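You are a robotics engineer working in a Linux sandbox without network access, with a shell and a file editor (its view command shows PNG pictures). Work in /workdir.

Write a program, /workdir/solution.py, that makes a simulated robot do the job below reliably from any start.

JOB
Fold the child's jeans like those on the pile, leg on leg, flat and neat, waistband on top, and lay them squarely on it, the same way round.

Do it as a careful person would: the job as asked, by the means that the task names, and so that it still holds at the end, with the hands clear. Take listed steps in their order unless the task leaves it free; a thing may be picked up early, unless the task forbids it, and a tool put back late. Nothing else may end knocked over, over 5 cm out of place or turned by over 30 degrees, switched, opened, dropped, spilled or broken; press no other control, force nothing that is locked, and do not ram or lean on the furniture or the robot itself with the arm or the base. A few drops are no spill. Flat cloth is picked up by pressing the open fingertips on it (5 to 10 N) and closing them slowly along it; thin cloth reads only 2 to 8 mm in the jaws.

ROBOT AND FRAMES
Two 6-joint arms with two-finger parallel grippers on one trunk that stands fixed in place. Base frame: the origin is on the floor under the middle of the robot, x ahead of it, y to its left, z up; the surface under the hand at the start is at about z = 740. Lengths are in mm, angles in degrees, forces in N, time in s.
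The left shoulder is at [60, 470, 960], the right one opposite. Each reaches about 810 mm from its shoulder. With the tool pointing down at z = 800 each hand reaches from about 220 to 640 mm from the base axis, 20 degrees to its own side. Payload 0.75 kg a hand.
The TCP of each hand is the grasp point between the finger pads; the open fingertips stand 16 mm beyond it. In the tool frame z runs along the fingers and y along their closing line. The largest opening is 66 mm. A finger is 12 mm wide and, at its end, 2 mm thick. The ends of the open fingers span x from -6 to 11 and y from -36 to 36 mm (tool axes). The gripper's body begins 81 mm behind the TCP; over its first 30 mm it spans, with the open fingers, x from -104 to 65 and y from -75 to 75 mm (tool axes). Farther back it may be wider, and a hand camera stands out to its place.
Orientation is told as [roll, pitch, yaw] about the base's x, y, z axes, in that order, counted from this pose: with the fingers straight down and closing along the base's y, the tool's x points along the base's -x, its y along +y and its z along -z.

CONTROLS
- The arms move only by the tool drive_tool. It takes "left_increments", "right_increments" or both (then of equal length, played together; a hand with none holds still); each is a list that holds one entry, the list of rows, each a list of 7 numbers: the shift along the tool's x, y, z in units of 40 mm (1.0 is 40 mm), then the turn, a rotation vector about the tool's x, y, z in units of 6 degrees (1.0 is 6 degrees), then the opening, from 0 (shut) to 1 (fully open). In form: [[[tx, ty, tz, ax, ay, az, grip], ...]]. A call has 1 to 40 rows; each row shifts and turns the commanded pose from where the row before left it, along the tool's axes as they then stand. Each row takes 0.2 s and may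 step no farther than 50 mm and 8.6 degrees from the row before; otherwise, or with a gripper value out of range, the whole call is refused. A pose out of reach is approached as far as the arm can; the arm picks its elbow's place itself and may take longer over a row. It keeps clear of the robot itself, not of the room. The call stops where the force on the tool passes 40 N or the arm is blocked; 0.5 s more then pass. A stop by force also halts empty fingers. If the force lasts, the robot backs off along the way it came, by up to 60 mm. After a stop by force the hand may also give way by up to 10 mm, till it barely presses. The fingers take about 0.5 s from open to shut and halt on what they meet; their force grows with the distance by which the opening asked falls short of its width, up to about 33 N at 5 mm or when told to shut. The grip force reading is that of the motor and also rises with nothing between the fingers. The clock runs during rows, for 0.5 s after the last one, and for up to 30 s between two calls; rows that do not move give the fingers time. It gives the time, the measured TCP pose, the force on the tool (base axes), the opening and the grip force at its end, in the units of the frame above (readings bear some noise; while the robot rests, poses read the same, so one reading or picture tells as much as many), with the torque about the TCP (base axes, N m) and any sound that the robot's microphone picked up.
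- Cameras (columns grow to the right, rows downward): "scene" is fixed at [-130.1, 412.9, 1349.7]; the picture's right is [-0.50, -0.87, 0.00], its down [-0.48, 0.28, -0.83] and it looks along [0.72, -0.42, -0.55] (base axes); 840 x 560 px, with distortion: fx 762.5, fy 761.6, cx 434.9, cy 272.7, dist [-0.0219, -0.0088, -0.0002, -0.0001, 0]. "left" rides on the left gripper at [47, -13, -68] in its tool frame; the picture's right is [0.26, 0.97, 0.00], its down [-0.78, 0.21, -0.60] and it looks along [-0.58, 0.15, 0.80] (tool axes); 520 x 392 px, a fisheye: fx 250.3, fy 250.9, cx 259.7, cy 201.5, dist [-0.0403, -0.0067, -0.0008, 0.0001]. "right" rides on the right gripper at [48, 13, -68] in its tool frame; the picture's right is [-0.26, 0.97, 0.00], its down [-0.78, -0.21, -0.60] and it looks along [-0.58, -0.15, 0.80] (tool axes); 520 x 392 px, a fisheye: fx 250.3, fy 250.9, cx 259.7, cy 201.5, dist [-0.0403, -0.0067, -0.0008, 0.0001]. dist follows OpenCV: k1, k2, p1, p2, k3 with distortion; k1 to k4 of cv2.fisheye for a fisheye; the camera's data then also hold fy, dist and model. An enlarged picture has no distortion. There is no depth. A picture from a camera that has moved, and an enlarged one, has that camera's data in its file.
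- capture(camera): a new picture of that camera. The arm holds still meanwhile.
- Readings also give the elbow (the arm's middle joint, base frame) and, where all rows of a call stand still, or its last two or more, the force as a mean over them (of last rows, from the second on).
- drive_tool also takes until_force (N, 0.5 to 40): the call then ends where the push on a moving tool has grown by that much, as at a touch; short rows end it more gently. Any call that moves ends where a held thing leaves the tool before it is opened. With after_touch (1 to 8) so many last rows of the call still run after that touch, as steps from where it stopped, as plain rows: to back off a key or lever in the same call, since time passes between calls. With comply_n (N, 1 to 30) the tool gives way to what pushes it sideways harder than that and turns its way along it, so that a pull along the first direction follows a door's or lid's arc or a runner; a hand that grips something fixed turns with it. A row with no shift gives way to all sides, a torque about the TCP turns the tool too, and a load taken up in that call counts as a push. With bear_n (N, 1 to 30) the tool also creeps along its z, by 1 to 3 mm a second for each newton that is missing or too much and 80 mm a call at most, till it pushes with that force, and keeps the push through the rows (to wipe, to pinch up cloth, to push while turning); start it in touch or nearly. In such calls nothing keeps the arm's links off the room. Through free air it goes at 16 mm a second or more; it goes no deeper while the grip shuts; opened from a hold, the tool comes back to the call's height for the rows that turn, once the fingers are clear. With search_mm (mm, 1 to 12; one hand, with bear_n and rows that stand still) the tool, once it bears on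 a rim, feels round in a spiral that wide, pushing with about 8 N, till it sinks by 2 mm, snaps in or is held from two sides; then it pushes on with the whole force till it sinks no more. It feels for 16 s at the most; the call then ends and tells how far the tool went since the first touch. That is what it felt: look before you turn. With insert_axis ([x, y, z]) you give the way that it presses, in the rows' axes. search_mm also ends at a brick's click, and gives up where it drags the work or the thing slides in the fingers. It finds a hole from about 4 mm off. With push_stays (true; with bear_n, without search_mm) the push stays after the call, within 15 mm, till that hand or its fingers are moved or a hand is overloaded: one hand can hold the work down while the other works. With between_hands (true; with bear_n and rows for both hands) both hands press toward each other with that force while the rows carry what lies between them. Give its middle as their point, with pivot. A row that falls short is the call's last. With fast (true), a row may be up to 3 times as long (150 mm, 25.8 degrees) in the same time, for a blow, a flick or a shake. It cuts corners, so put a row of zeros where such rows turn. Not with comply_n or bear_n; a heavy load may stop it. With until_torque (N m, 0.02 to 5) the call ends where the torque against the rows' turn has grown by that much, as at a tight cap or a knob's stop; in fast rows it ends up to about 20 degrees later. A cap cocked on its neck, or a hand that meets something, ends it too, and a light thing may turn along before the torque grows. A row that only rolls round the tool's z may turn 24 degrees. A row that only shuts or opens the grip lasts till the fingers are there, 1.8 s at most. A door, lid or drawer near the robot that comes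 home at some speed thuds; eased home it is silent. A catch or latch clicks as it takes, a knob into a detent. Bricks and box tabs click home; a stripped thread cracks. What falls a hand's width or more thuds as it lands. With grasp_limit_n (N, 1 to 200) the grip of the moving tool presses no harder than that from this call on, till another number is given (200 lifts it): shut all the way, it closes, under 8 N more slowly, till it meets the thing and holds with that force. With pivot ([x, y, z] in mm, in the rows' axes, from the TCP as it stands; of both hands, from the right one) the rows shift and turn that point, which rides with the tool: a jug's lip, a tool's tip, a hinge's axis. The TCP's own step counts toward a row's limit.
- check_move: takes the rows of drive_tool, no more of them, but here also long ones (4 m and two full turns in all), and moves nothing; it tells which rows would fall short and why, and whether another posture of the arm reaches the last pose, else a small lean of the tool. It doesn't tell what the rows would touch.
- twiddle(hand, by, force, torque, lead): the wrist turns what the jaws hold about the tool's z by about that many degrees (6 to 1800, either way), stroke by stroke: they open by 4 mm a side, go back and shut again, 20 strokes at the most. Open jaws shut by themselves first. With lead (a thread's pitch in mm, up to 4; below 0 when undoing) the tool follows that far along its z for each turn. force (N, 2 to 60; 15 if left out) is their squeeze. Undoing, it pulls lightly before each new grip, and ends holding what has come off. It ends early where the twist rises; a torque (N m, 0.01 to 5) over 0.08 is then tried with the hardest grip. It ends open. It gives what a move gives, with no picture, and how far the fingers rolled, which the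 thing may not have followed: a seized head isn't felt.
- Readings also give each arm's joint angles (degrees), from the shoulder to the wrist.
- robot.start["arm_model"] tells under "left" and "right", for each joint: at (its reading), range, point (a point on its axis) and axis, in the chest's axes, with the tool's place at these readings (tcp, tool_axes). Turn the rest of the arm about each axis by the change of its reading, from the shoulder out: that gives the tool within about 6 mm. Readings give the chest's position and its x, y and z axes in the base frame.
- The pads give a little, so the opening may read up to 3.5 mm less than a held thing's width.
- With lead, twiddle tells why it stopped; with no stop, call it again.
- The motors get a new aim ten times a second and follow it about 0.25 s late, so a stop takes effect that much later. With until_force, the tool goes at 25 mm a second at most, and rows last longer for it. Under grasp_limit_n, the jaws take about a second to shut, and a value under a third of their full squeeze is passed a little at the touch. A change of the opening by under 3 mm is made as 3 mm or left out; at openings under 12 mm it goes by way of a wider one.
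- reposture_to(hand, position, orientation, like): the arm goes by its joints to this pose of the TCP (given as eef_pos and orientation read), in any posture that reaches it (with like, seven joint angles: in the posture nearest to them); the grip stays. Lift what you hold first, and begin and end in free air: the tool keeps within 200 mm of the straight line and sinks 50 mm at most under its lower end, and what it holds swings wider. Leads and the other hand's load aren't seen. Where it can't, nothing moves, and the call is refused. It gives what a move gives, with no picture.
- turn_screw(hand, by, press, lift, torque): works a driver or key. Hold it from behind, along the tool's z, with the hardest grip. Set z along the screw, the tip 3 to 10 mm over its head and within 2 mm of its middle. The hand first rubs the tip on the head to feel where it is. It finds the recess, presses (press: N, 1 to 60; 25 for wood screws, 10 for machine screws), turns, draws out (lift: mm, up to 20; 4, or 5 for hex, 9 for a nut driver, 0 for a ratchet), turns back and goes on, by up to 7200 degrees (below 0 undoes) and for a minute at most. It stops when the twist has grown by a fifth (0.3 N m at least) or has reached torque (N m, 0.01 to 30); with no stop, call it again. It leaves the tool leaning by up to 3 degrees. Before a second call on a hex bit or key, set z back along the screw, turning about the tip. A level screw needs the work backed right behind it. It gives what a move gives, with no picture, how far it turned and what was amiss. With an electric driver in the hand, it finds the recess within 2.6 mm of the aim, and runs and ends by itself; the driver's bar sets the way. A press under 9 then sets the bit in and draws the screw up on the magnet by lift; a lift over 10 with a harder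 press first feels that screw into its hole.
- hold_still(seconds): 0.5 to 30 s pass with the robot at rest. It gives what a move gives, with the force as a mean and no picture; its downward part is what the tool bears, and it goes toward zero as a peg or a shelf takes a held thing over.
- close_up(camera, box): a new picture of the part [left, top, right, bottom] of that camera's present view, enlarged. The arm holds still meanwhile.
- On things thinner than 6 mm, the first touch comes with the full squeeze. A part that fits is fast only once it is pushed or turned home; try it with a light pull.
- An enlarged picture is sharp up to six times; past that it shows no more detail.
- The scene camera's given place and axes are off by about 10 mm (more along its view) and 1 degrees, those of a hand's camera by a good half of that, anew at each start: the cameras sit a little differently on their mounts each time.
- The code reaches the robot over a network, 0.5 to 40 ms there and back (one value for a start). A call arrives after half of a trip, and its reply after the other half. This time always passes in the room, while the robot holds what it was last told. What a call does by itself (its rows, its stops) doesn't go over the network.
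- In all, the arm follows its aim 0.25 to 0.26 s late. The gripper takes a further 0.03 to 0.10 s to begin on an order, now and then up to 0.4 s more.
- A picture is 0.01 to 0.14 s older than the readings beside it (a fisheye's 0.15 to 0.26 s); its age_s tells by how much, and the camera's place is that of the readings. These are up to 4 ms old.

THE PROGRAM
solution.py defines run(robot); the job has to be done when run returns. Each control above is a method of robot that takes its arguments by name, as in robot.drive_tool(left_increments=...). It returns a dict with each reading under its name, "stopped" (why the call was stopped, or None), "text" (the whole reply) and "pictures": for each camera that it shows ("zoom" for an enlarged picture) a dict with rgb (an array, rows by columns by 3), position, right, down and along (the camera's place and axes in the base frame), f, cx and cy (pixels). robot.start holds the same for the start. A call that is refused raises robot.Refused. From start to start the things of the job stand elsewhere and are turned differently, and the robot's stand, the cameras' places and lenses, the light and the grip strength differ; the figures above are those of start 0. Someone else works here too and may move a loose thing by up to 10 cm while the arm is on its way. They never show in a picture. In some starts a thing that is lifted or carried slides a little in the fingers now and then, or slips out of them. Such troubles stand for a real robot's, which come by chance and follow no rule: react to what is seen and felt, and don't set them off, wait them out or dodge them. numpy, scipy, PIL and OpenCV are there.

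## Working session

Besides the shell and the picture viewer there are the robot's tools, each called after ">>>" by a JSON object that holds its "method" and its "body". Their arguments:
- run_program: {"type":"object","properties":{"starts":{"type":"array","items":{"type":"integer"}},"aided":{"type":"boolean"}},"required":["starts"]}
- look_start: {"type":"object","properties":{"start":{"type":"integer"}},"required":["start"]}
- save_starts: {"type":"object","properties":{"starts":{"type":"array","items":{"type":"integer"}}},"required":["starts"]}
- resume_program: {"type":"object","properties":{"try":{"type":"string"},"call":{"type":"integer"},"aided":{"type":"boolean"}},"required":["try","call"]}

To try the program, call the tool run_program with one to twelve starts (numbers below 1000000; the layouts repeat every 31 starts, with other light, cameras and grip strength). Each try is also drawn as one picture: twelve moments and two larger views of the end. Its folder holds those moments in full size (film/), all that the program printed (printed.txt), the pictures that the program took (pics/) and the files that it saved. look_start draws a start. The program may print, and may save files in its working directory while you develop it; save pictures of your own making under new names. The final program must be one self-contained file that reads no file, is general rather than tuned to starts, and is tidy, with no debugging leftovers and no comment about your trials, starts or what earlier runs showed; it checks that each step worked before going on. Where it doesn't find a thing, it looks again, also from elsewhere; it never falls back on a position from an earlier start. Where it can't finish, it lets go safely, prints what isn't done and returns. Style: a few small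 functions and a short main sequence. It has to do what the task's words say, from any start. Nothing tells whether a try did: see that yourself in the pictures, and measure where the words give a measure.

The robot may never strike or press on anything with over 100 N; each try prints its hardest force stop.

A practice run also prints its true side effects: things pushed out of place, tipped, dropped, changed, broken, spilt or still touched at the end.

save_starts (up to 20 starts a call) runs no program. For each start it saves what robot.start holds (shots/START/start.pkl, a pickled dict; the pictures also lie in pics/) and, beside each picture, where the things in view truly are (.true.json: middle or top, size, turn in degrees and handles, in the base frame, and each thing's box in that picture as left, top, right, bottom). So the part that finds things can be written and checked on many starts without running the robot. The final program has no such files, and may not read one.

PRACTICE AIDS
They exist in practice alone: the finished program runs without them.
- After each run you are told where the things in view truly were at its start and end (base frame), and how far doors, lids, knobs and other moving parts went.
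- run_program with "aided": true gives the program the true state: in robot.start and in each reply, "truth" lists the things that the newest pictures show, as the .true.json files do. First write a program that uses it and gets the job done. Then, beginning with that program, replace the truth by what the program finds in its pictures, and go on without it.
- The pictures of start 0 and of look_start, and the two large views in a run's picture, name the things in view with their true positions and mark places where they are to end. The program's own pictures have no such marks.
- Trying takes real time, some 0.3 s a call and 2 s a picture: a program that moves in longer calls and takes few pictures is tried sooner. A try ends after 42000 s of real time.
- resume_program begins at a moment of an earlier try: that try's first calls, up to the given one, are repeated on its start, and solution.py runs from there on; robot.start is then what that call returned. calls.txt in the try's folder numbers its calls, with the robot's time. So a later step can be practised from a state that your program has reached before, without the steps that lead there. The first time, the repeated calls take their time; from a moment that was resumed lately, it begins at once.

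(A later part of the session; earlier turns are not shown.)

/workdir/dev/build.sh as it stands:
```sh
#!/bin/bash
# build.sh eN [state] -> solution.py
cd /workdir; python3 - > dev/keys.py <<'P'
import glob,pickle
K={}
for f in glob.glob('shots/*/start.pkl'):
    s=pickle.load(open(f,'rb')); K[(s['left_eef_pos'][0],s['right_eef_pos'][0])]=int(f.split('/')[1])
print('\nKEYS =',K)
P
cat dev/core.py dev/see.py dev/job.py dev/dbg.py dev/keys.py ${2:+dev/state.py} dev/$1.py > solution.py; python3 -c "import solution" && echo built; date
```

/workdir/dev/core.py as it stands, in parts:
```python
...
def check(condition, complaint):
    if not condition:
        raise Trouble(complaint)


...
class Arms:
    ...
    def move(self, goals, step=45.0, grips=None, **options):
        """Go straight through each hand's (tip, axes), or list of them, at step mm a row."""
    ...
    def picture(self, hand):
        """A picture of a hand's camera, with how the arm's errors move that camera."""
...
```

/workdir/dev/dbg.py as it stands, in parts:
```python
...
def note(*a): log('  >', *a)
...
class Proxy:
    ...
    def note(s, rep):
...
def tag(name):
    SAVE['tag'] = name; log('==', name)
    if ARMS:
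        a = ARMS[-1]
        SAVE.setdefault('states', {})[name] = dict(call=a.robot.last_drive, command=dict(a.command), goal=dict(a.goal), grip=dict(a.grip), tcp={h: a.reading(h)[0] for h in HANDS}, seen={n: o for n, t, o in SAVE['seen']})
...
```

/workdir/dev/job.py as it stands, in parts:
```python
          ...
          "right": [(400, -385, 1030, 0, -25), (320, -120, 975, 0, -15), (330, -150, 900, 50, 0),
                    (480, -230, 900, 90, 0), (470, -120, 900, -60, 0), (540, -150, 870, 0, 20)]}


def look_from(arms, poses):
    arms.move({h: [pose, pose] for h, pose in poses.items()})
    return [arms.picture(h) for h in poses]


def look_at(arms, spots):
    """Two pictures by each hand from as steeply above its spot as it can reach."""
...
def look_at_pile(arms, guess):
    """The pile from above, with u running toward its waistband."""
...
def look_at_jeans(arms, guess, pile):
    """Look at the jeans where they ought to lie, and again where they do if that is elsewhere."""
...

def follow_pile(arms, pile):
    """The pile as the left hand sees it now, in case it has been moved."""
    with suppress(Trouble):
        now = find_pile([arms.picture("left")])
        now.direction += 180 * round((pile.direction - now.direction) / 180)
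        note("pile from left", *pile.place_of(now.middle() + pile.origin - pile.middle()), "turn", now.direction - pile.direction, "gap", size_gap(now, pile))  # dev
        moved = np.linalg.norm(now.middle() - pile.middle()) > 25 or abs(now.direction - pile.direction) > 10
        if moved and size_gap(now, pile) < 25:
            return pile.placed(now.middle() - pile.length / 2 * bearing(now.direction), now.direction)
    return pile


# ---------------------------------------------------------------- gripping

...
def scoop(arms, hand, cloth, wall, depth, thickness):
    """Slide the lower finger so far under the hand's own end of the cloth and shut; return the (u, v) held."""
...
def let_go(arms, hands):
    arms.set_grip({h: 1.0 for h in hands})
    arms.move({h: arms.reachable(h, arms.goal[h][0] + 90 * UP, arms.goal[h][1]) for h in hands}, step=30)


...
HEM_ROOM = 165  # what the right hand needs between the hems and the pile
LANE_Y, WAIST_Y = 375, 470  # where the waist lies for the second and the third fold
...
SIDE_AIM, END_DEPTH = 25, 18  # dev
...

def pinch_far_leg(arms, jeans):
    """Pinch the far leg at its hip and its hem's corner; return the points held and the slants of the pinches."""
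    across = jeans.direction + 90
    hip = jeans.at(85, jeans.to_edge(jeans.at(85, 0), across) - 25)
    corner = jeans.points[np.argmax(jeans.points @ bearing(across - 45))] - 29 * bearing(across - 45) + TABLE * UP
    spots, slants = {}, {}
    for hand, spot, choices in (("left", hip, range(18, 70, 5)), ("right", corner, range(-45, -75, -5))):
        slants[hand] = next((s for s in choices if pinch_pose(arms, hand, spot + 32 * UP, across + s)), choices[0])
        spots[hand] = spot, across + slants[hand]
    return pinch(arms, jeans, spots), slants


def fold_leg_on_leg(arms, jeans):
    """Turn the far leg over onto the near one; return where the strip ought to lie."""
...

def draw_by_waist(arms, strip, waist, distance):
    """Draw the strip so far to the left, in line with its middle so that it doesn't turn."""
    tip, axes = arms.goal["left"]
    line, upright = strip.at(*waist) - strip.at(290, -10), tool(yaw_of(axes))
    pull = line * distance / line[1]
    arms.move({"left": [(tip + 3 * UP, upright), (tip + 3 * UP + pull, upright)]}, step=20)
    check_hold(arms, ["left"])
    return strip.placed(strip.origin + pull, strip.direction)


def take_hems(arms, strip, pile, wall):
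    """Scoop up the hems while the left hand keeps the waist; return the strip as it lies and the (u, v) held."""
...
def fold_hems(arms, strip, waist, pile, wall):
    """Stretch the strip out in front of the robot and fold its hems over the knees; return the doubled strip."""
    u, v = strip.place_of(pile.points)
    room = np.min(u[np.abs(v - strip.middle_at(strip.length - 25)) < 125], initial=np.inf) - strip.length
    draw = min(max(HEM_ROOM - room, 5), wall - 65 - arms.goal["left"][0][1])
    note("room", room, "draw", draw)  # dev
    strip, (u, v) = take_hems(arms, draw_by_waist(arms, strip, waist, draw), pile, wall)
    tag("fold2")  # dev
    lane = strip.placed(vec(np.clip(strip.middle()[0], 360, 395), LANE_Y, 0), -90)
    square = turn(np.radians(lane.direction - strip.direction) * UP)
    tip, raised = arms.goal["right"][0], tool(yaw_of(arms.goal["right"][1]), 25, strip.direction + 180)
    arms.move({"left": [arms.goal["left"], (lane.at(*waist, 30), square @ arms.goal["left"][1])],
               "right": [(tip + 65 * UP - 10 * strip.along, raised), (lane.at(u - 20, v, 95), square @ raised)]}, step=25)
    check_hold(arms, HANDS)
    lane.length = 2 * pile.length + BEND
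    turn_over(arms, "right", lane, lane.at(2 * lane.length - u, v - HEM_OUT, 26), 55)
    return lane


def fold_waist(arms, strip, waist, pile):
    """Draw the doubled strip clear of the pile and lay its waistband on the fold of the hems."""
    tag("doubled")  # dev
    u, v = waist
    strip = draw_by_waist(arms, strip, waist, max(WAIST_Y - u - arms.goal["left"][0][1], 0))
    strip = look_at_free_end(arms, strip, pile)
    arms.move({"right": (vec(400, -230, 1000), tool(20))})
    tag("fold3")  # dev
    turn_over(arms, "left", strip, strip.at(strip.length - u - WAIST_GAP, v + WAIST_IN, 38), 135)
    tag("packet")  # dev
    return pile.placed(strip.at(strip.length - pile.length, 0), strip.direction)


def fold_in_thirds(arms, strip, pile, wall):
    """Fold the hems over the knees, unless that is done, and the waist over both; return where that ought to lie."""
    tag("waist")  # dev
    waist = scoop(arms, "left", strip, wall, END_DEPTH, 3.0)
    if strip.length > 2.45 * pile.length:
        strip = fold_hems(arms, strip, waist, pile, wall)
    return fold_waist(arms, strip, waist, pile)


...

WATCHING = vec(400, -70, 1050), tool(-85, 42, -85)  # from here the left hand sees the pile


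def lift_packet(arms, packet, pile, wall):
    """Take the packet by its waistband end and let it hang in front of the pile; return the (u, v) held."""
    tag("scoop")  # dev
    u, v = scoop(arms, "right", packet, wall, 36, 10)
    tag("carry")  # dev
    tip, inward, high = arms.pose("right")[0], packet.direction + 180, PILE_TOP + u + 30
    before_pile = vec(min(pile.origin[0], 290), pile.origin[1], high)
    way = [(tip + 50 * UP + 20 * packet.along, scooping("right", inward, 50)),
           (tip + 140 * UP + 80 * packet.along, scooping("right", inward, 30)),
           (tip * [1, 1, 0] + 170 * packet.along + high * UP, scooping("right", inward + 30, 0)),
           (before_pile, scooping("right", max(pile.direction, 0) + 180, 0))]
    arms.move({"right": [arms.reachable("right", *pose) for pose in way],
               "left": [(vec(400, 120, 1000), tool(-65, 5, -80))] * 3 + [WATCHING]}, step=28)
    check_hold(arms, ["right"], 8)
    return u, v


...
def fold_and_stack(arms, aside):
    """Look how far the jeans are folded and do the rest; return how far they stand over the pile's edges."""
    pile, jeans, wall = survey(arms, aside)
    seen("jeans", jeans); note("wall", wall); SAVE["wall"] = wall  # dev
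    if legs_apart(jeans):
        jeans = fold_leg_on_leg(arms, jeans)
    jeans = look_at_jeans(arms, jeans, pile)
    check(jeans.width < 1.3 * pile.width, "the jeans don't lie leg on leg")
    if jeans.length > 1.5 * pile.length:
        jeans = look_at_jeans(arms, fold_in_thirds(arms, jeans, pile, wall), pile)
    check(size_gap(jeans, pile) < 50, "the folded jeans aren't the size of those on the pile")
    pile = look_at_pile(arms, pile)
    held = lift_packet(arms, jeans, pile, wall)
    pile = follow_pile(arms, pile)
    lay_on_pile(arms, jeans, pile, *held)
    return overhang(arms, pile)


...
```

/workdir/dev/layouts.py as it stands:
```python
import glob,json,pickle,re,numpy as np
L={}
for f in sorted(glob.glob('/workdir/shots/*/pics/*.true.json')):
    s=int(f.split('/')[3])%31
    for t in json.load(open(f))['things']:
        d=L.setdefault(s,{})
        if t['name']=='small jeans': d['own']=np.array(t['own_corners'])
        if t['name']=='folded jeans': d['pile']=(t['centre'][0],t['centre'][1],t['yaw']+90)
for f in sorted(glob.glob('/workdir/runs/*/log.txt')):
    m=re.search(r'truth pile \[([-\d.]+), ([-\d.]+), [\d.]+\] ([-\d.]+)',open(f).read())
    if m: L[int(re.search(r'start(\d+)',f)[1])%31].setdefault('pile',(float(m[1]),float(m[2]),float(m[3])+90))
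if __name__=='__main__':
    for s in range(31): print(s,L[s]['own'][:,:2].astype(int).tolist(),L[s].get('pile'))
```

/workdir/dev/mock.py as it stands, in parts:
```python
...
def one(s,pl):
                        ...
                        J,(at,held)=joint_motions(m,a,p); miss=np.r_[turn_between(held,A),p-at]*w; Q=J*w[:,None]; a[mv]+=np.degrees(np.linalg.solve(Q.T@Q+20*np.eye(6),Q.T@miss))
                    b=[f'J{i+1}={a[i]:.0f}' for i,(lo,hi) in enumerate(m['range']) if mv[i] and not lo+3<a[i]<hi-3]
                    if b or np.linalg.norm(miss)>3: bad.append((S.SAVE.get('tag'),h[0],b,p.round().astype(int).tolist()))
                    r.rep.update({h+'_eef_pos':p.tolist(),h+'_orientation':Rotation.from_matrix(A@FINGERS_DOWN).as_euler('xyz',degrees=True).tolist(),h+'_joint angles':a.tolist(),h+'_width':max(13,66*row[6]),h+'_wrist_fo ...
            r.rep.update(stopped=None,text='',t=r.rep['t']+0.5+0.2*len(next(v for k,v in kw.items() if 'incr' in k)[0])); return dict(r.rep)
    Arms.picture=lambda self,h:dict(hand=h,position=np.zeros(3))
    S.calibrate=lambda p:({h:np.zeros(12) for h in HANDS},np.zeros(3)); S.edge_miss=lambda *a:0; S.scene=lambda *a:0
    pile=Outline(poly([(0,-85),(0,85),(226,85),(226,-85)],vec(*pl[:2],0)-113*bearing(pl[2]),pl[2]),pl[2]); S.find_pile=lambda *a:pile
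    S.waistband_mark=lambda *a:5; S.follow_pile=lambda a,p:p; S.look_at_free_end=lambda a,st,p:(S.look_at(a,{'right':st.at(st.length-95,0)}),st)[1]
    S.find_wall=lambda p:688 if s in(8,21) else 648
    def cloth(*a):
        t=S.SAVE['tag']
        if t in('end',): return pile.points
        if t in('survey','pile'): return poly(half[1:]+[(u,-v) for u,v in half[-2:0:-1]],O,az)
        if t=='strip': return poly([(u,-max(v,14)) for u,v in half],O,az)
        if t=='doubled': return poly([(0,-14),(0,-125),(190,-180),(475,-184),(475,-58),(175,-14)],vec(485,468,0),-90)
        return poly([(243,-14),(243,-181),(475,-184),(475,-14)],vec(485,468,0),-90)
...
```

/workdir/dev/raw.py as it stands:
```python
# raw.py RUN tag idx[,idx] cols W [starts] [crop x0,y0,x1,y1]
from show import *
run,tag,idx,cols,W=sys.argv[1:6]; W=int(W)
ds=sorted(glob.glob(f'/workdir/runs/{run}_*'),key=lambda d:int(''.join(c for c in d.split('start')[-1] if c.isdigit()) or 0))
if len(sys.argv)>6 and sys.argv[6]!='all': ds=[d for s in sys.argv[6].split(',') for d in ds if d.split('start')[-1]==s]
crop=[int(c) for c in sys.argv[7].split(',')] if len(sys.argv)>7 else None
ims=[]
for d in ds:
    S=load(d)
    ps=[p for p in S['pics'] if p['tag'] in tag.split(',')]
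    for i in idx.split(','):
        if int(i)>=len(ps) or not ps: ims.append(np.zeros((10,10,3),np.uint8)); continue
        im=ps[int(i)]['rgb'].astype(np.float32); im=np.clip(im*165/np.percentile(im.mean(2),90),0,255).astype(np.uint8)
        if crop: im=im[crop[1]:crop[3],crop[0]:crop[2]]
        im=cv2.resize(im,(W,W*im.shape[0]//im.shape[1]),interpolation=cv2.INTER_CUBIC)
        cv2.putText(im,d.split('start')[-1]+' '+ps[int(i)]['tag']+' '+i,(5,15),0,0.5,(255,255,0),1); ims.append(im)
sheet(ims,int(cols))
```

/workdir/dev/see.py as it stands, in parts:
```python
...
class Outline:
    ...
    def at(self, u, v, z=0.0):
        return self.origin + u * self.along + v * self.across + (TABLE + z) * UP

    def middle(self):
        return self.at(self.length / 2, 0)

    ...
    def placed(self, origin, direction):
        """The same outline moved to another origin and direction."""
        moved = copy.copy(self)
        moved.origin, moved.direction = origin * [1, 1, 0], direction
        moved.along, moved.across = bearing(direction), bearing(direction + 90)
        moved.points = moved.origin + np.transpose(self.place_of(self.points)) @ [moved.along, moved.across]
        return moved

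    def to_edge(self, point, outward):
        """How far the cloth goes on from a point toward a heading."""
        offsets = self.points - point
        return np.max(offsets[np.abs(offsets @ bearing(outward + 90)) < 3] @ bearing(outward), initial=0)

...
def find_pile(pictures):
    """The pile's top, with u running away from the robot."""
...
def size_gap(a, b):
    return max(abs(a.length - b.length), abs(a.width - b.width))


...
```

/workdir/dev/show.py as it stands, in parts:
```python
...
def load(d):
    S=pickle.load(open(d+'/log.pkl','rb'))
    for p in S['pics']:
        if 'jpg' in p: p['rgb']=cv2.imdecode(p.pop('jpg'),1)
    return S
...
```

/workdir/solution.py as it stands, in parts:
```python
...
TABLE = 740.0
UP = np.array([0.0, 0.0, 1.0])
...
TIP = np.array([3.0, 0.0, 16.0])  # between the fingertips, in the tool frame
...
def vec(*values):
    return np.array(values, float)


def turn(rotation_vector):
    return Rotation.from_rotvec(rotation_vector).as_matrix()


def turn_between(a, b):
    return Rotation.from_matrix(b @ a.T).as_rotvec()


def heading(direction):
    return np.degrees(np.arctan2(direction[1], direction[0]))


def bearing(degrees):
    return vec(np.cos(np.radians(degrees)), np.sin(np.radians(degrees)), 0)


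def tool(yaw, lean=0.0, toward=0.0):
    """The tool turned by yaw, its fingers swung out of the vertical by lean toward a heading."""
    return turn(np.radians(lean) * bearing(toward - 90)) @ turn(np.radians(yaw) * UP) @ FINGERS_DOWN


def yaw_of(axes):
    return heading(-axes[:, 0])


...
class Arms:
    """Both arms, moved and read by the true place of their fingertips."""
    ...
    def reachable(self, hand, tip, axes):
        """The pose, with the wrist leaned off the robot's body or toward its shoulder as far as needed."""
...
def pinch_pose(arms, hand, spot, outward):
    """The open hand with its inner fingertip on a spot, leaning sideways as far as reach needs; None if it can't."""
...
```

```bash
cd /workdir/dev; ./build.sh e0; cat > clear.py <<'P'
import sys; sys.path.insert(0,'/workdir')
from solution import *
import solution as S
from layouts import L
class R: pass
def env(opening=1.0):
    F=[(x,s*(3+33*opening+0.4*d),16-d) for d in range(0,98,8) for s in(-1,1) for x in(-8,13)]
    B=[(x,y,-81) for x in np.linspace(-104,65,8) for y in np.linspace(-42-33*opening,42+33*opening,8)]
    C=[(x,y,z) for x in(30,68) for y in(-8,34) for z in(-55,-81)]
    return {'finger':np.array(F)-TIP,'body':np.array(B)-TIP,'cam':np.array(C)-TIP}
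def gap(P,pile):
    q=P-vec(*pile[:2],0); d=np.stack([np.abs(q@bearing(pile[2]))-120.5,np.abs(q@bearing(pile[2]+90))-90,q[:,2]-792],1)
    return np.min(np.where(d.max(1)>0,np.linalg.norm(np.maximum(d,0),axis=1),d.max(1)))
for s in range(31):
    if 'pile' not in L[s]: continue
    r=R(); r.start=pickle.load(open(f'/workdir/shots/{s}/start.pkl','rb')); a=Arms(r); K=L[s]['own']*[1,1,0]; O=(K[2]+K[3])/2; az=heading((K[0]+K[1])/2-O); across=az+90
    spot=K[1]-33*bearing(across-45)+TABLE*UP
    sl=next((x for x in range(-45,-75,-5) if pinch_pose(a,'right',spot+32*UP,across+x)),-45)
    tip,axes=pinch_pose(a,'right',spot+32*UP,across+sl); tip=tip-32*UP
    out={k:round(gap(tip+E@axes.T,L[s]['pile'])) for k,E in env().items()}
    u,v=(spot-O)@bearing(az),(spot-O)@bearing(across); upright=turn_between(axes,tool(yaw_of(axes))); worst={}
    for share in np.arange(0,17)/16:
        side,rise=np.cos(np.pi*share),np.sin(np.pi*share); h=np.interp(side,[-1,-.45,0,.55,.9,1],[20,70,120,100,45,6])
        t=O+(u-8*rise)*bearing(az)+v*side*bearing(across)+(TABLE+h)*UP; swing=np.radians(-2*sl)*np.clip((share-.15)/.65,0,1)
        t,A=a.reachable('right',t,turn(swing*UP)@turn(.45*share*upright)@axes)
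        for k,E in env(1.0 if share==1 else 0).items():
            g=round(gap(t+E@A.T,L[s]['pile']))
            if g<worst.get(k,(999,))[0]: worst[k]=(g,float(share))
    print(s,'slant',sl,'lean',round(np.degrees(np.linalg.norm(upright))),'corner-pile',round(gap(K[1:2]+750*UP,L[s]['pile'])),out,'fold',worst)
P
python3 clear.py
```

```text
built
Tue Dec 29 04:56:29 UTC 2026
0 slant -45 lean 19 corner-pile 139 {'finger': 123, 'body': 53, 'cam': 51} fold {'finger': (62, 1.0), 'body': (53, 1.0), 'cam': (35, 1.0)}
1 slant -45 lean 18 corner-pile 75 {'finger': 25, 'body': 21, 'cam': -5} fold {'finger': (50, 0.0), 'body': (27, 0.0), 'cam': (7, 0.0)}
2 slant -45 lean 9 corner-pile 13 {'finger': -14, 'body': 34, 'cam': 8} fold {'finger': (10, 0.0), 'body': (40, 0.0), 'cam': (14, 0.0)}
3 slant -45 lean 40 corner-pile 197 {'finger': 113, 'body': 71, 'cam': 81} fold {'finger': (15, 1.0), 'body': (35, 0.9375), 'cam': (9, 1.0)}
4 slant -45 lean 12 corner-pile 104 {'finger': 74, 'body': 34, 'cam': 20} fold {'finger': (63, 0.25), 'body': (39, 0.0), 'cam': (24, 0.0)}
5 slant -45 lean 5 corner-pile 134 {'finger': 97, 'body': 57, 'cam': 66} fold {'finger': (92, 0.5625), 'body': (79, 0.0), 'cam': (79, 0.0)}
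6 slant -45 lean 2 corner-pile 78 {'finger': 64, 'body': 44, 'cam': 19} fold {'finger': (53, 0.1875), 'body': (49, 0.0), 'cam': (23, 0.0)}
7 slant -45 lean 25 corner-pile 193 {'finger': 120, 'body': 73, 'cam': 89} fold {'finger': (58, 1.0), 'body': (47, 1.0), 'cam': (26, 1.0)}
8 slant -45 lean 26 corner-pile 201 {'finger': 135, 'body': 85, 'cam': 95} fold {'finger': (47, 1.0), 'body': (47, 1.0), 'cam': (27, 1.0)}
9 slant -45 lean 8 corner-pile 120 {'finger': 114, 'body': 58, 'cam': 47} fold {'finger': (6, 0.75), 'body': (60, 1.0), 'cam': (34, 1.0)}
10 slant -45 lean 34 corner-pile 91 {'finger': 64, 'body': -6, 'cam': -8} fold {'finger': (40, 0.0), 'body': (0, 0.0), 'cam': (8, 0.0)}
11 slant -45 lean 23 corner-pile 106 {'finger': 79, 'body': 19, 'cam': 17} fold {'finger': (61, 1.0), 'body': (21, 0.0), 'cam': (16, 0.0)}
12 slant -45 lean 0 corner-pile 81 {'finger': 37, 'body': 45, 'cam': 53} fold {'finger': (81, 0.0), 'body': (71, 0.0), 'cam': (85, 0.0)}
13 slant -45 lean 37 corner-pile 82 {'finger': 21, 'body': -12, 'cam': 3} fold {'finger': (40, 0.0), 'body': (3, 0.0), 'cam': (28, 0.0)}
14 slant -55 lean 41 corner-pile 215 {'finger': 116, 'body': 79, 'cam': 103} fold {'finger': (70, 0.8125), 'body': (35, 0.9375), 'cam': (23, 0.9375)}
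15 slant -45 lean 31 corner-pile 56 {'finger': 22, 'body': -1, 'cam': -18} fold {'finger': (25, 0.0), 'body': (5, 0.0), 'cam': (3, 0.0)}
16 slant -45 lean 25 corner-pile 91 {'finger': 79, 'body': 10, 'cam': 4} fold {'finger': (24, 0.75), 'body': (16, 0.0), 'cam': (16, 0.0)}
20 slant -55 lean 41 corner-pile 171 {'finger': 103, 'body': 52, 'cam': 50} fold {'finger': (54, 1.0), 'body': (34, 1.0), 'cam': (35, 0.9375)}
21 slant -45 lean 16 corner-pile 182 {'finger': 164, 'body': 99, 'cam': 97} fold {'finger': (106, 1.0), 'body': (75, 1.0), 'cam': (84, 1.0)}
22 slant -45 lean 15 corner-pile 133 {'finger': 82, 'body': 36, 'cam': 54} fold {'finger': (81, 0.625), 'body': (59, 0.0), 'cam': (67, 0.0)}
26 slant -45 lean 0 corner-pile 83 {'finger': 46, 'body': 45, 'cam': 21} fold {'finger': (27, 0.25), 'body': (32, 1.0), 'cam': (14, 1.0)}
27 slant -45 lean 0 corner-pile 124 {'finger': 114, 'body': 76, 'cam': 62} fold {'finger': (116, 0.0), 'body': (80, 0.0), 'cam': (77, 0.0)}
28 slant -45 lean 0 corner-pile 41 {'finger': 42, 'body': 45, 'cam': 19} fold {'finger': (35, 0.0), 'body': (51, 0.0), 'cam': (26, 0.0)}
29 slant -45 lean 27 corner-pile 214 {'finger': 162, 'body': 111, 'cam': 108} fold {'finger': (56, 1.0), 'body': (46, 1.0), 'cam': (43, 1.0)}
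30 slant -45 lean 0 corner-pile 62 {'finger': 41, 'body': 45, 'cam': 19} fold {'finger': (25, 0.1875), 'body': (51, 0.0), 'cam': (25, 0.0)}
```

```bash
cd /workdir; ls runs/022_start4 runs/022_start4/film; for s in 1 10 13 15 26 9 16; do for r in 021 022; do [ -f runs/${r}_start$s/log.txt ] && echo $r $s $(grep -c "truth pile" runs/${r}_start$s/log.txt) $(grep "truth pile" runs/${r}_start$s/log.txt | sed -n '1p;$p' | cut -c18-); done; done
```

```text
runs/022_start4:
calls.txt
film
film.png
log.pkl
log.txt
pics
printed.txt
solution.py

runs/022_start4/film:
00_0s.png
01_14s.png
02_29s.png
03_43s.png
04_54s.png
05_65s.png
06_83s.png
07_98s.png
08_112s.png
09_125s.png
10_139s.png
11_148s.png
021 1 1 [611.0, -384.0, 779.0] -115.0 [611.0, -384.0, 779.0] -115.0
022 1 1 [611.0, -384.0, 779.0] -115.0 [611.0, -384.0, 779.0] -115.0
022 10 1 [502.0, -327.0, 779.0] -96.0 [502.0, -327.0, 779.0] -96.0
021 13 1 [577.0, -377.0, 779.0] -84.0 [577.0, -377.0, 779.0] -84.0
022 13 1 [577.0, -377.0, 779.0] -84.0 [577.0, -377.0, 779.0] -84.0
021 15 3 [557.0, -367.0, 779.0] -100.0 [557.0, -367.0, 779.0] -100.0
021 26 2 [378.0, -348.0, 780.0] -74.0 [375.0, -345.0, 779.0] -73.0
022 26 2 [378.0, -348.0, 780.0] -74.0 [374.0, -345.0, 779.0] -73.0
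021 9 1 [400.0, -358.0, 779.0] -110.0 [400.0, -358.0, 779.0] -110.0
022 9 1 [400.0, -358.0, 779.0] -110.0 [400.0, -358.0, 779.0] -110.0
022 16 1 [479.0, -337.0, 779.0] -91.0 [479.0, -337.0, 779.0] -91.0
```

```bash
cd /workdir/dev; python3 raw.py 022 side 0 3 520 2,3,4,7,9,13 80,60,440,330
```

```text
(no output)
```

View /workdir/view/a.png

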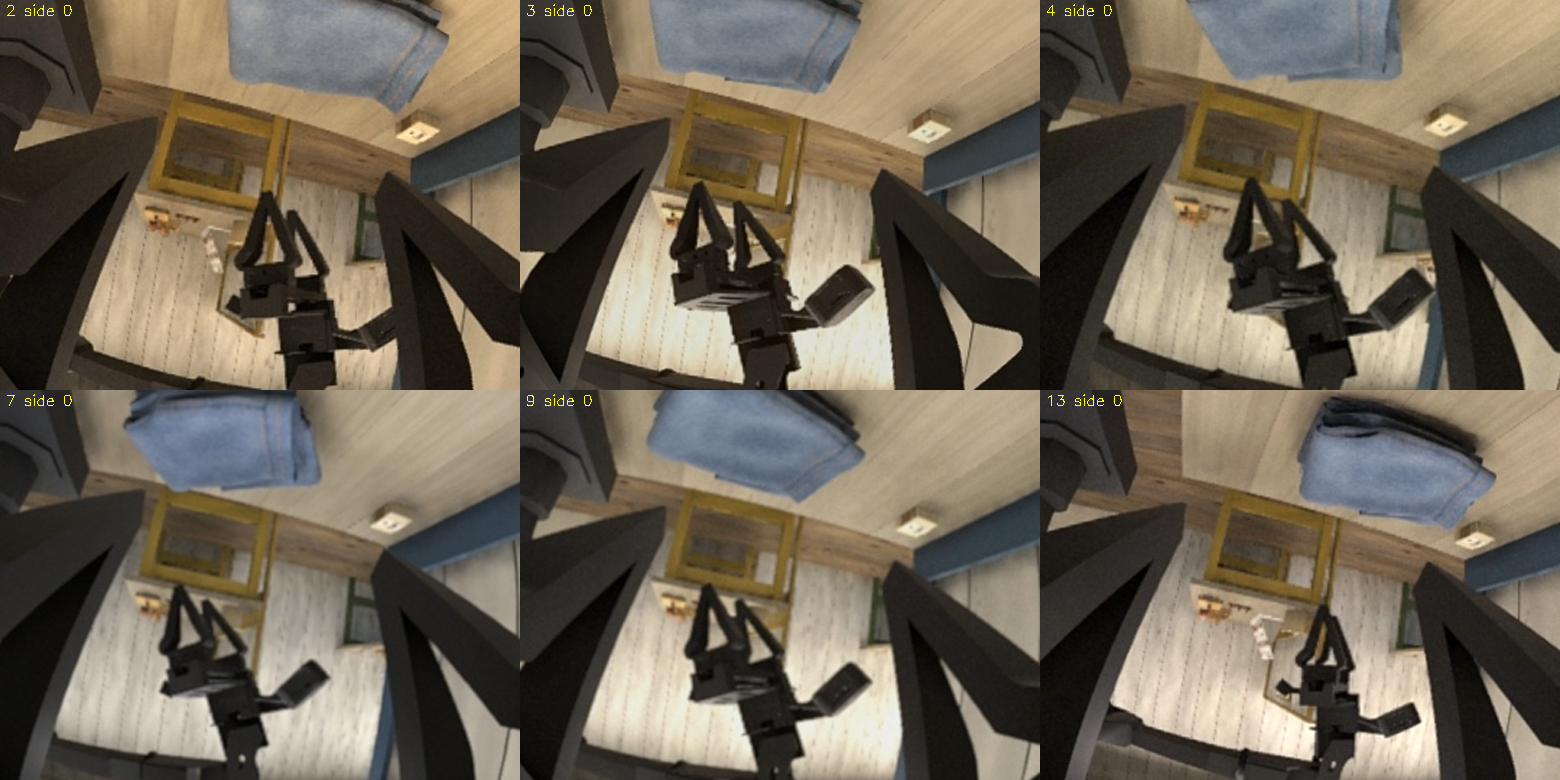

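View /workdir/runs/022_start4/film.png

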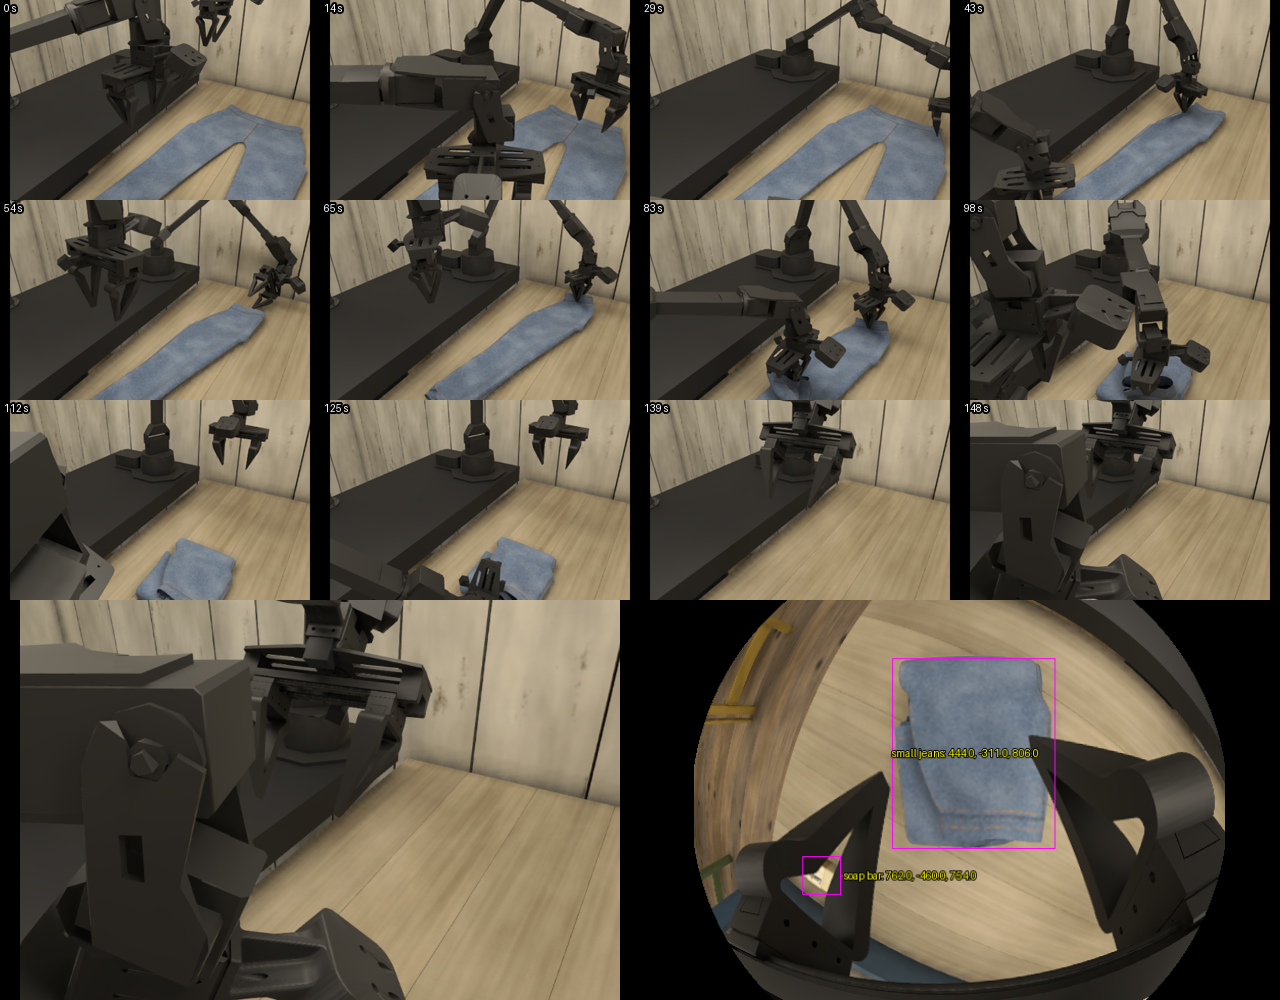

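```bash
cd /workdir/dev; cp job.py job_022.py; python3 - <<'P'
s=open('job.py').read()
a=s.index('def follow_pile(arms, pile):'); b=s.index('# ---------------------------------------------------------------- gripping')
s=s[:a]+'''def watch_pile(arms):
    """The pile as the left hand sees it from the side, which serves only to tell changes; None if it doesn't."""
    pictures = look_from(arms, {"left": WATCHING})
    with suppress(Trouble):
        return find_pile(pictures)


def follow_pile(pile, before, now):
    """The pile, moved as far as two looks from the same place differ."""
    if not (before and now):
        return pile
    shift, swing = now.middle() - before.middle(), (now.direction - before.direction + 90) % 180 - 90
    note("pile from left", shift[:2], "turn", swing, "gap", size_gap(now, before), "abs", (now.middle() - pile.middle())[:2])  # dev
    if np.linalg.norm(shift) < 15 + size_gap(now, before):
        return pile
    return pile.placed(pile.middle() + shift - pile.length / 2 * bearing(pile.direction + swing), pile.direction + swing)


'''+s[b:]
s=s.replace('''WATCHING = vec(400, -70, 1050), tool(-85, 42, -85)  # from here the left hand sees the pile


''','')
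s=s.replace('''(470, -120, 900, -60, 0), (540, -150, 870, 0, 20)]}
''','''(470, -120, 900, -60, 0), (540, -150, 870, 0, 20)]}
WATCHING = vec(400, -70, 1050), tool(-85, 42, -85)  # from here the left hand sees the pile
''')
s=s.replace('''    arms.move({"right": [arms.reachable("right", *pose) for pose in way],
               "left": [(vec(400, 120, 1000), tool(-65, 5, -80))] * 3 + [WATCHING]}, step=28)
''','''    arms.move({"right": [arms.reachable("right", *pose) for pose in way],
               "left": [arms.goal["left"]] * 2 + [(vec(400, 120, 1000), tool(-85, 20, -85)), WATCHING]}, step=28)
''')
s=s.replace('''def pinch_far_leg(arms, jeans):
    """Pinch the far leg at its hip and its hem's corner; return the points held and the slants of the pinches."""
    across = jeans.direction + 90
    hip = jeans.at(85, jeans.to_edge(jeans.at(85, 0), across) - 25)
    corner = jeans.points[np.argmax(jeans.points @ bearing(across - 45))] - 29 * bearing(across - 45) + TABLE * UP
''','''def far_corner(jeans):
    return jeans.points[np.argmax(jeans.points @ bearing(jeans.direction + 45))]


def make_room(arms, jeans, pile, wall):
    """Draw the open jeans off a pile that leaves no room for the hand at their far hem; return jeans and pile."""
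    gap = np.linalg.norm(pile.points - far_corner(jeans), axis=1).min()
    note("corner gap", gap)  # dev
    if gap > 40:
        return jeans, pile
    tag("room")  # dev
    jeans = draw_by_waist(arms, jeans, scoop(arms, "left", jeans, wall, END_DEPTH, 0.5), 75 - gap, wall)
    let_go(arms, ["left"])
    pile = look_at_pile(arms, pile)
    return look_at_jeans(arms, jeans, pile), pile


def pinch_far_leg(arms, jeans):
    """Pinch the far leg at its hip and its hem's corner; return the points held and the slants of the pinches."""
    across = jeans.direction + 90
    hip = jeans.at(85, jeans.to_edge(jeans.at(85, 0), across) - 25)
    corner = far_corner(jeans) - 29 * bearing(across - 45) + TABLE * UP
''')
s=s.replace('''def draw_by_waist(arms, strip, waist, distance):
    """Draw the strip so far to the left, in line with its middle so that it doesn't turn."""
    tip, axes = arms.goal["left"]
    line, upright = strip.at(*waist) - strip.at(290, -10), tool(yaw_of(axes))
    pull = line * distance / line[1]
''','''def draw_by_waist(arms, strip, waist, distance, wall):
    """Draw the cloth so far to the left as the wall allows, in line with its middle so that it doesn't turn."""
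    tip, axes = arms.goal["left"]
    line, upright = strip.at(*waist) - strip.at(290, -10), tool(yaw_of(axes))
    pull = line * min(distance, wall - 65 - tip[1]) / line[1]
''')
s=s.replace('''    draw = min(max(HEM_ROOM - room, 5), wall - 65 - arms.goal["left"][0][1])
    note("room", room, "draw", draw)  # dev
    strip, (u, v) = take_hems(arms, draw_by_waist(arms, strip, waist, draw), pile, wall)
''','''    note("room", room)  # dev
    strip, (u, v) = take_hems(arms, draw_by_waist(arms, strip, waist, max(HEM_ROOM - room, 5), wall), pile, wall)
''')
s=s.replace('def fold_waist(arms, strip, waist, pile):','def fold_waist(arms, strip, waist, pile, wall):').replace('max(WAIST_Y - u - arms.goal["left"][0][1], 0))','max(WAIST_Y - u - arms.goal["left"][0][1], 0), wall)').replace('return fold_waist(arms, strip, waist, pile)','return fold_waist(arms, strip, waist, pile, wall)')
s=s.replace('''        jeans = fold_leg_on_leg(arms, jeans)
    jeans = look_at_jeans(arms, jeans, pile)
''','''        jeans, pile = make_room(arms, jeans, pile, wall)
        jeans = fold_leg_on_leg(arms, jeans)
    jeans = look_at_jeans(arms, jeans, pile)
''')
s=s.replace('''        jeans = look_at_jeans(arms, fold_in_thirds(arms, jeans, pile, wall), pile)
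    check(size_gap(jeans, pile) < 50, "the folded jeans aren't the size of those on the pile")
    pile = look_at_pile(arms, pile)
    held = lift_packet(arms, jeans, pile, wall)
    pile = follow_pile(arms, pile)
''','''        jeans = fold_in_thirds(arms, jeans, pile, wall)
    pile, watched = look_at_pile(arms, pile), watch_pile(arms)
    jeans = look_at_jeans(arms, jeans, pile)
    check(size_gap(jeans, pile) < 50, "the folded jeans aren't the size of those on the pile")
    held = lift_packet(arms, jeans, pile, wall)
    pile = follow_pile(pile, watched, watch_pile(arms))
''')
s=s.replace('''    tag("packet")  # dev
    return pile.placed''','''    return pile.placed''')
s=s.replace('''    pile, watched = look_at_pile(arms, pile), watch_pile(arms)
''','''    pile, watched = look_at_pile(arms, pile), watch_pile(arms)
    tag("packet")  # dev
''')
open('job.py','w').write(s)
P
cat > e3.py <<'P'
VAR = {}
_overhang = overhang
def overhang(arms, pile):
    over = _overhang(arms, pile)
    tag('profile')
    side = vec(min(pile.middle()[0], 420), pile.middle()[1] + 270, 840), tool(-80, 42, -80)
    side = arms.reachable('left', *side)
    look_from(arms, {'left': side}); arms.robot.close_up(camera='left', box=[100, 40, 420, 280])
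    tag('pat')
    for u, v in ((pile.length - 22, 35), (25, 0)):
        axes = tool(pile.direction + 90)
        up, down = arms.reachable('right', pile.at(u, v, 130), axes), arms.reachable('right', pile.at(u, v, 52 + 10), axes)
        arms.move({'right': up}); arms.move({'right': [down, down]}, step=12); arms.move({'right': up}, step=20); arms.picture('left'); note('patted')
    arms.robot.close_up(camera='left', box=[100, 40, 420, 280])
    tag('end2'); look_at(arms, {'right': pile.middle()})
    return over
P
sed -i 's/S.follow_pile=lambda a,p:p; //' mock.py; ./build.sh e0; python3 mock.py 2>&1 | cut -c1-330
```

```text
built
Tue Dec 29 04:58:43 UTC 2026
['> left scooped 35.1 24.8 swerve -36.0 w 13', '> room 80.4', '> right scooped 600.8 -29.3 swerve 0.0 w 13', '> right scooped 169.4 -3.0 swerve 0.0 w 13', '> release lean 30.0']
20 (458, -351, 12) t t=130.0 [('pinch1', 'r', ['J2=68'], [696, -164, 759])]
['> left scooped 38.3 24.8 swerve -28.0 w 13', '> room 100.1', '> right scooped 601.1 -29.3 swerve 6.0 w 13', '> right scooped 169.4 -2.9 swerve 0.0 w 13', '> release lean 36.1']
27 (440, -350, 7) t t=130.2 []
['> left scooped 43.3 24.8 swerve 0.0 w 13', '> room 22.7', '> right scooped 600.8 -29.3 swerve 0.0 w 13', '> right scooped 169.4 -2.9 swerve 0.0 w 13', '> release lean 10.4']
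11 (557, -367, -10) t t=129.0 []
['> left scooped 43.3 24.7 swerve -0.0 w 13', '> room 85.6', '> right scooped 600.8 -29.3 swerve 0.0 w 13', '> right scooped 169.4 -2.9 swerve 0.0 w 13', '> release lean 45.0']
0 (424, -385, 0) t t=128.0 []
['> left scooped 43.3 24.8 swerve 0.0 w 13', '> room inf', '> right scooped 600.8 -29.4 swerve 0.0 w 13', '> right scooped 169.4 -3.0 swerve 0.0 w 13', '> release lean 5.8']
1 (611, -384, -25) t t=127.6 []
['> left scooped 32.3 24.7 swerve -42.0 w 13', '> room 85.3', '> right scooped 600.8 -29.3 swerve 0.0 w 13', '> right scooped 169.4 -2.9 swerve 0.0 w 13', '> release lean 34.0']
4 (432, -312, 27) t t=130.4 []
['> left scooped 37.6 24.8 swerve -30.0 w 13', '> room 62.1', '> right scooped 600.8 -29.4 swerve 0.0 w 13', '> right scooped 169.4 -3.0 swerve 0.0 w 13', '> release lean 45.0']
8 (351, -308, 12) t t=129.0 []
['> left scooped 43.3 24.8 swerve 0.0 w 13', '> room -8.4', '> right scooped 600.8 -29.3 swerve 0.0 w 13', '> right scooped 169.5 -2.9 swerve 0.0 w 13', '> release lean 45.0']
9 (400, -358, -20) t t=128.4 []
['> left scooped 39.6 24.7 swerve -24.0 w 13', '> room inf', '> right scooped 603.9 -29.3 swerve 22.0 w 13', '> right scooped 169.4 -2.9 swerve 0.0 w 13', '> release lean 29.3']
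12 (478, -403, 22) t t=130.6 []
['> left scooped 40.2 24.7 swerve -22.0 w 13', '> room 81.0', '> right scooped 600.8 -29.3 swerve 0.0 w 13', '> right scooped 169.4 -2.9 swerve 0.0 w 13', '> release lean 33.2']
14 (496, -405, -28) t t=129.0 [('pinch1', 'r', ['J2=68'], [705, -187, 759])]
['> left scooped 43.3 24.8 swerve 0.0 w 13', '> room 46.3', '> right scooped 600.8 -29.3 swerve 0.0 w 13', '> right scooped 169.4 -2.9 swerve 0.0 w 13', '> release lean 10.4']
15 (557, -367, -10) t t=128.6 [('pinch1', 'l', ['J2=68'], [727, 345, 759])]
['> left scooped 43.3 24.8 swerve 0.0 w 13', '> room 9.9', '> right scooped 600.8 -29.3 swerve 0.0 w 13', '> right scooped 169.4 -2.9 swerve 0.0 w 13', '> release lean 45.0']
26 (378, -348, 16) t t=129.8 []
['> left scooped 43.3 24.8 swerve 0.0 w 13', '> room 90.8', '> right scooped 600.8 -29.4 swerve 0.0 w 13', '> right scooped 169.4 -3.0 swerve 0.0 w 13', '> release lean 45.0']
29 (377, -412, -1) t t=128.2 []
['> left scooped 43.3 24.8 swerve -0.0 w 13', '> room 78.9', '> right scooped 600.8 -29.3 swerve 0.0 w 13', '> right scooped 169.4 -2.9 swerve 0.0 w 13', '> release lean 34.3']
30 (455, -378, 28) t t=129.4 []
['> left scooped 36.8 24.8 swerve -32.0 w 13', '> room 123.8', '> right scooped 600.8 -29.4 swerve 0.0 w 13', '> right scooped 169.5 -3.0 swerve 0.0 w 13', '> release lean 45.0']
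21 (365, -355, 7) t t=129.0 []
```

```bash
cd /workdir/dev; ./build.sh e3
```

```text
built
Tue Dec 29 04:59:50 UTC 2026
```

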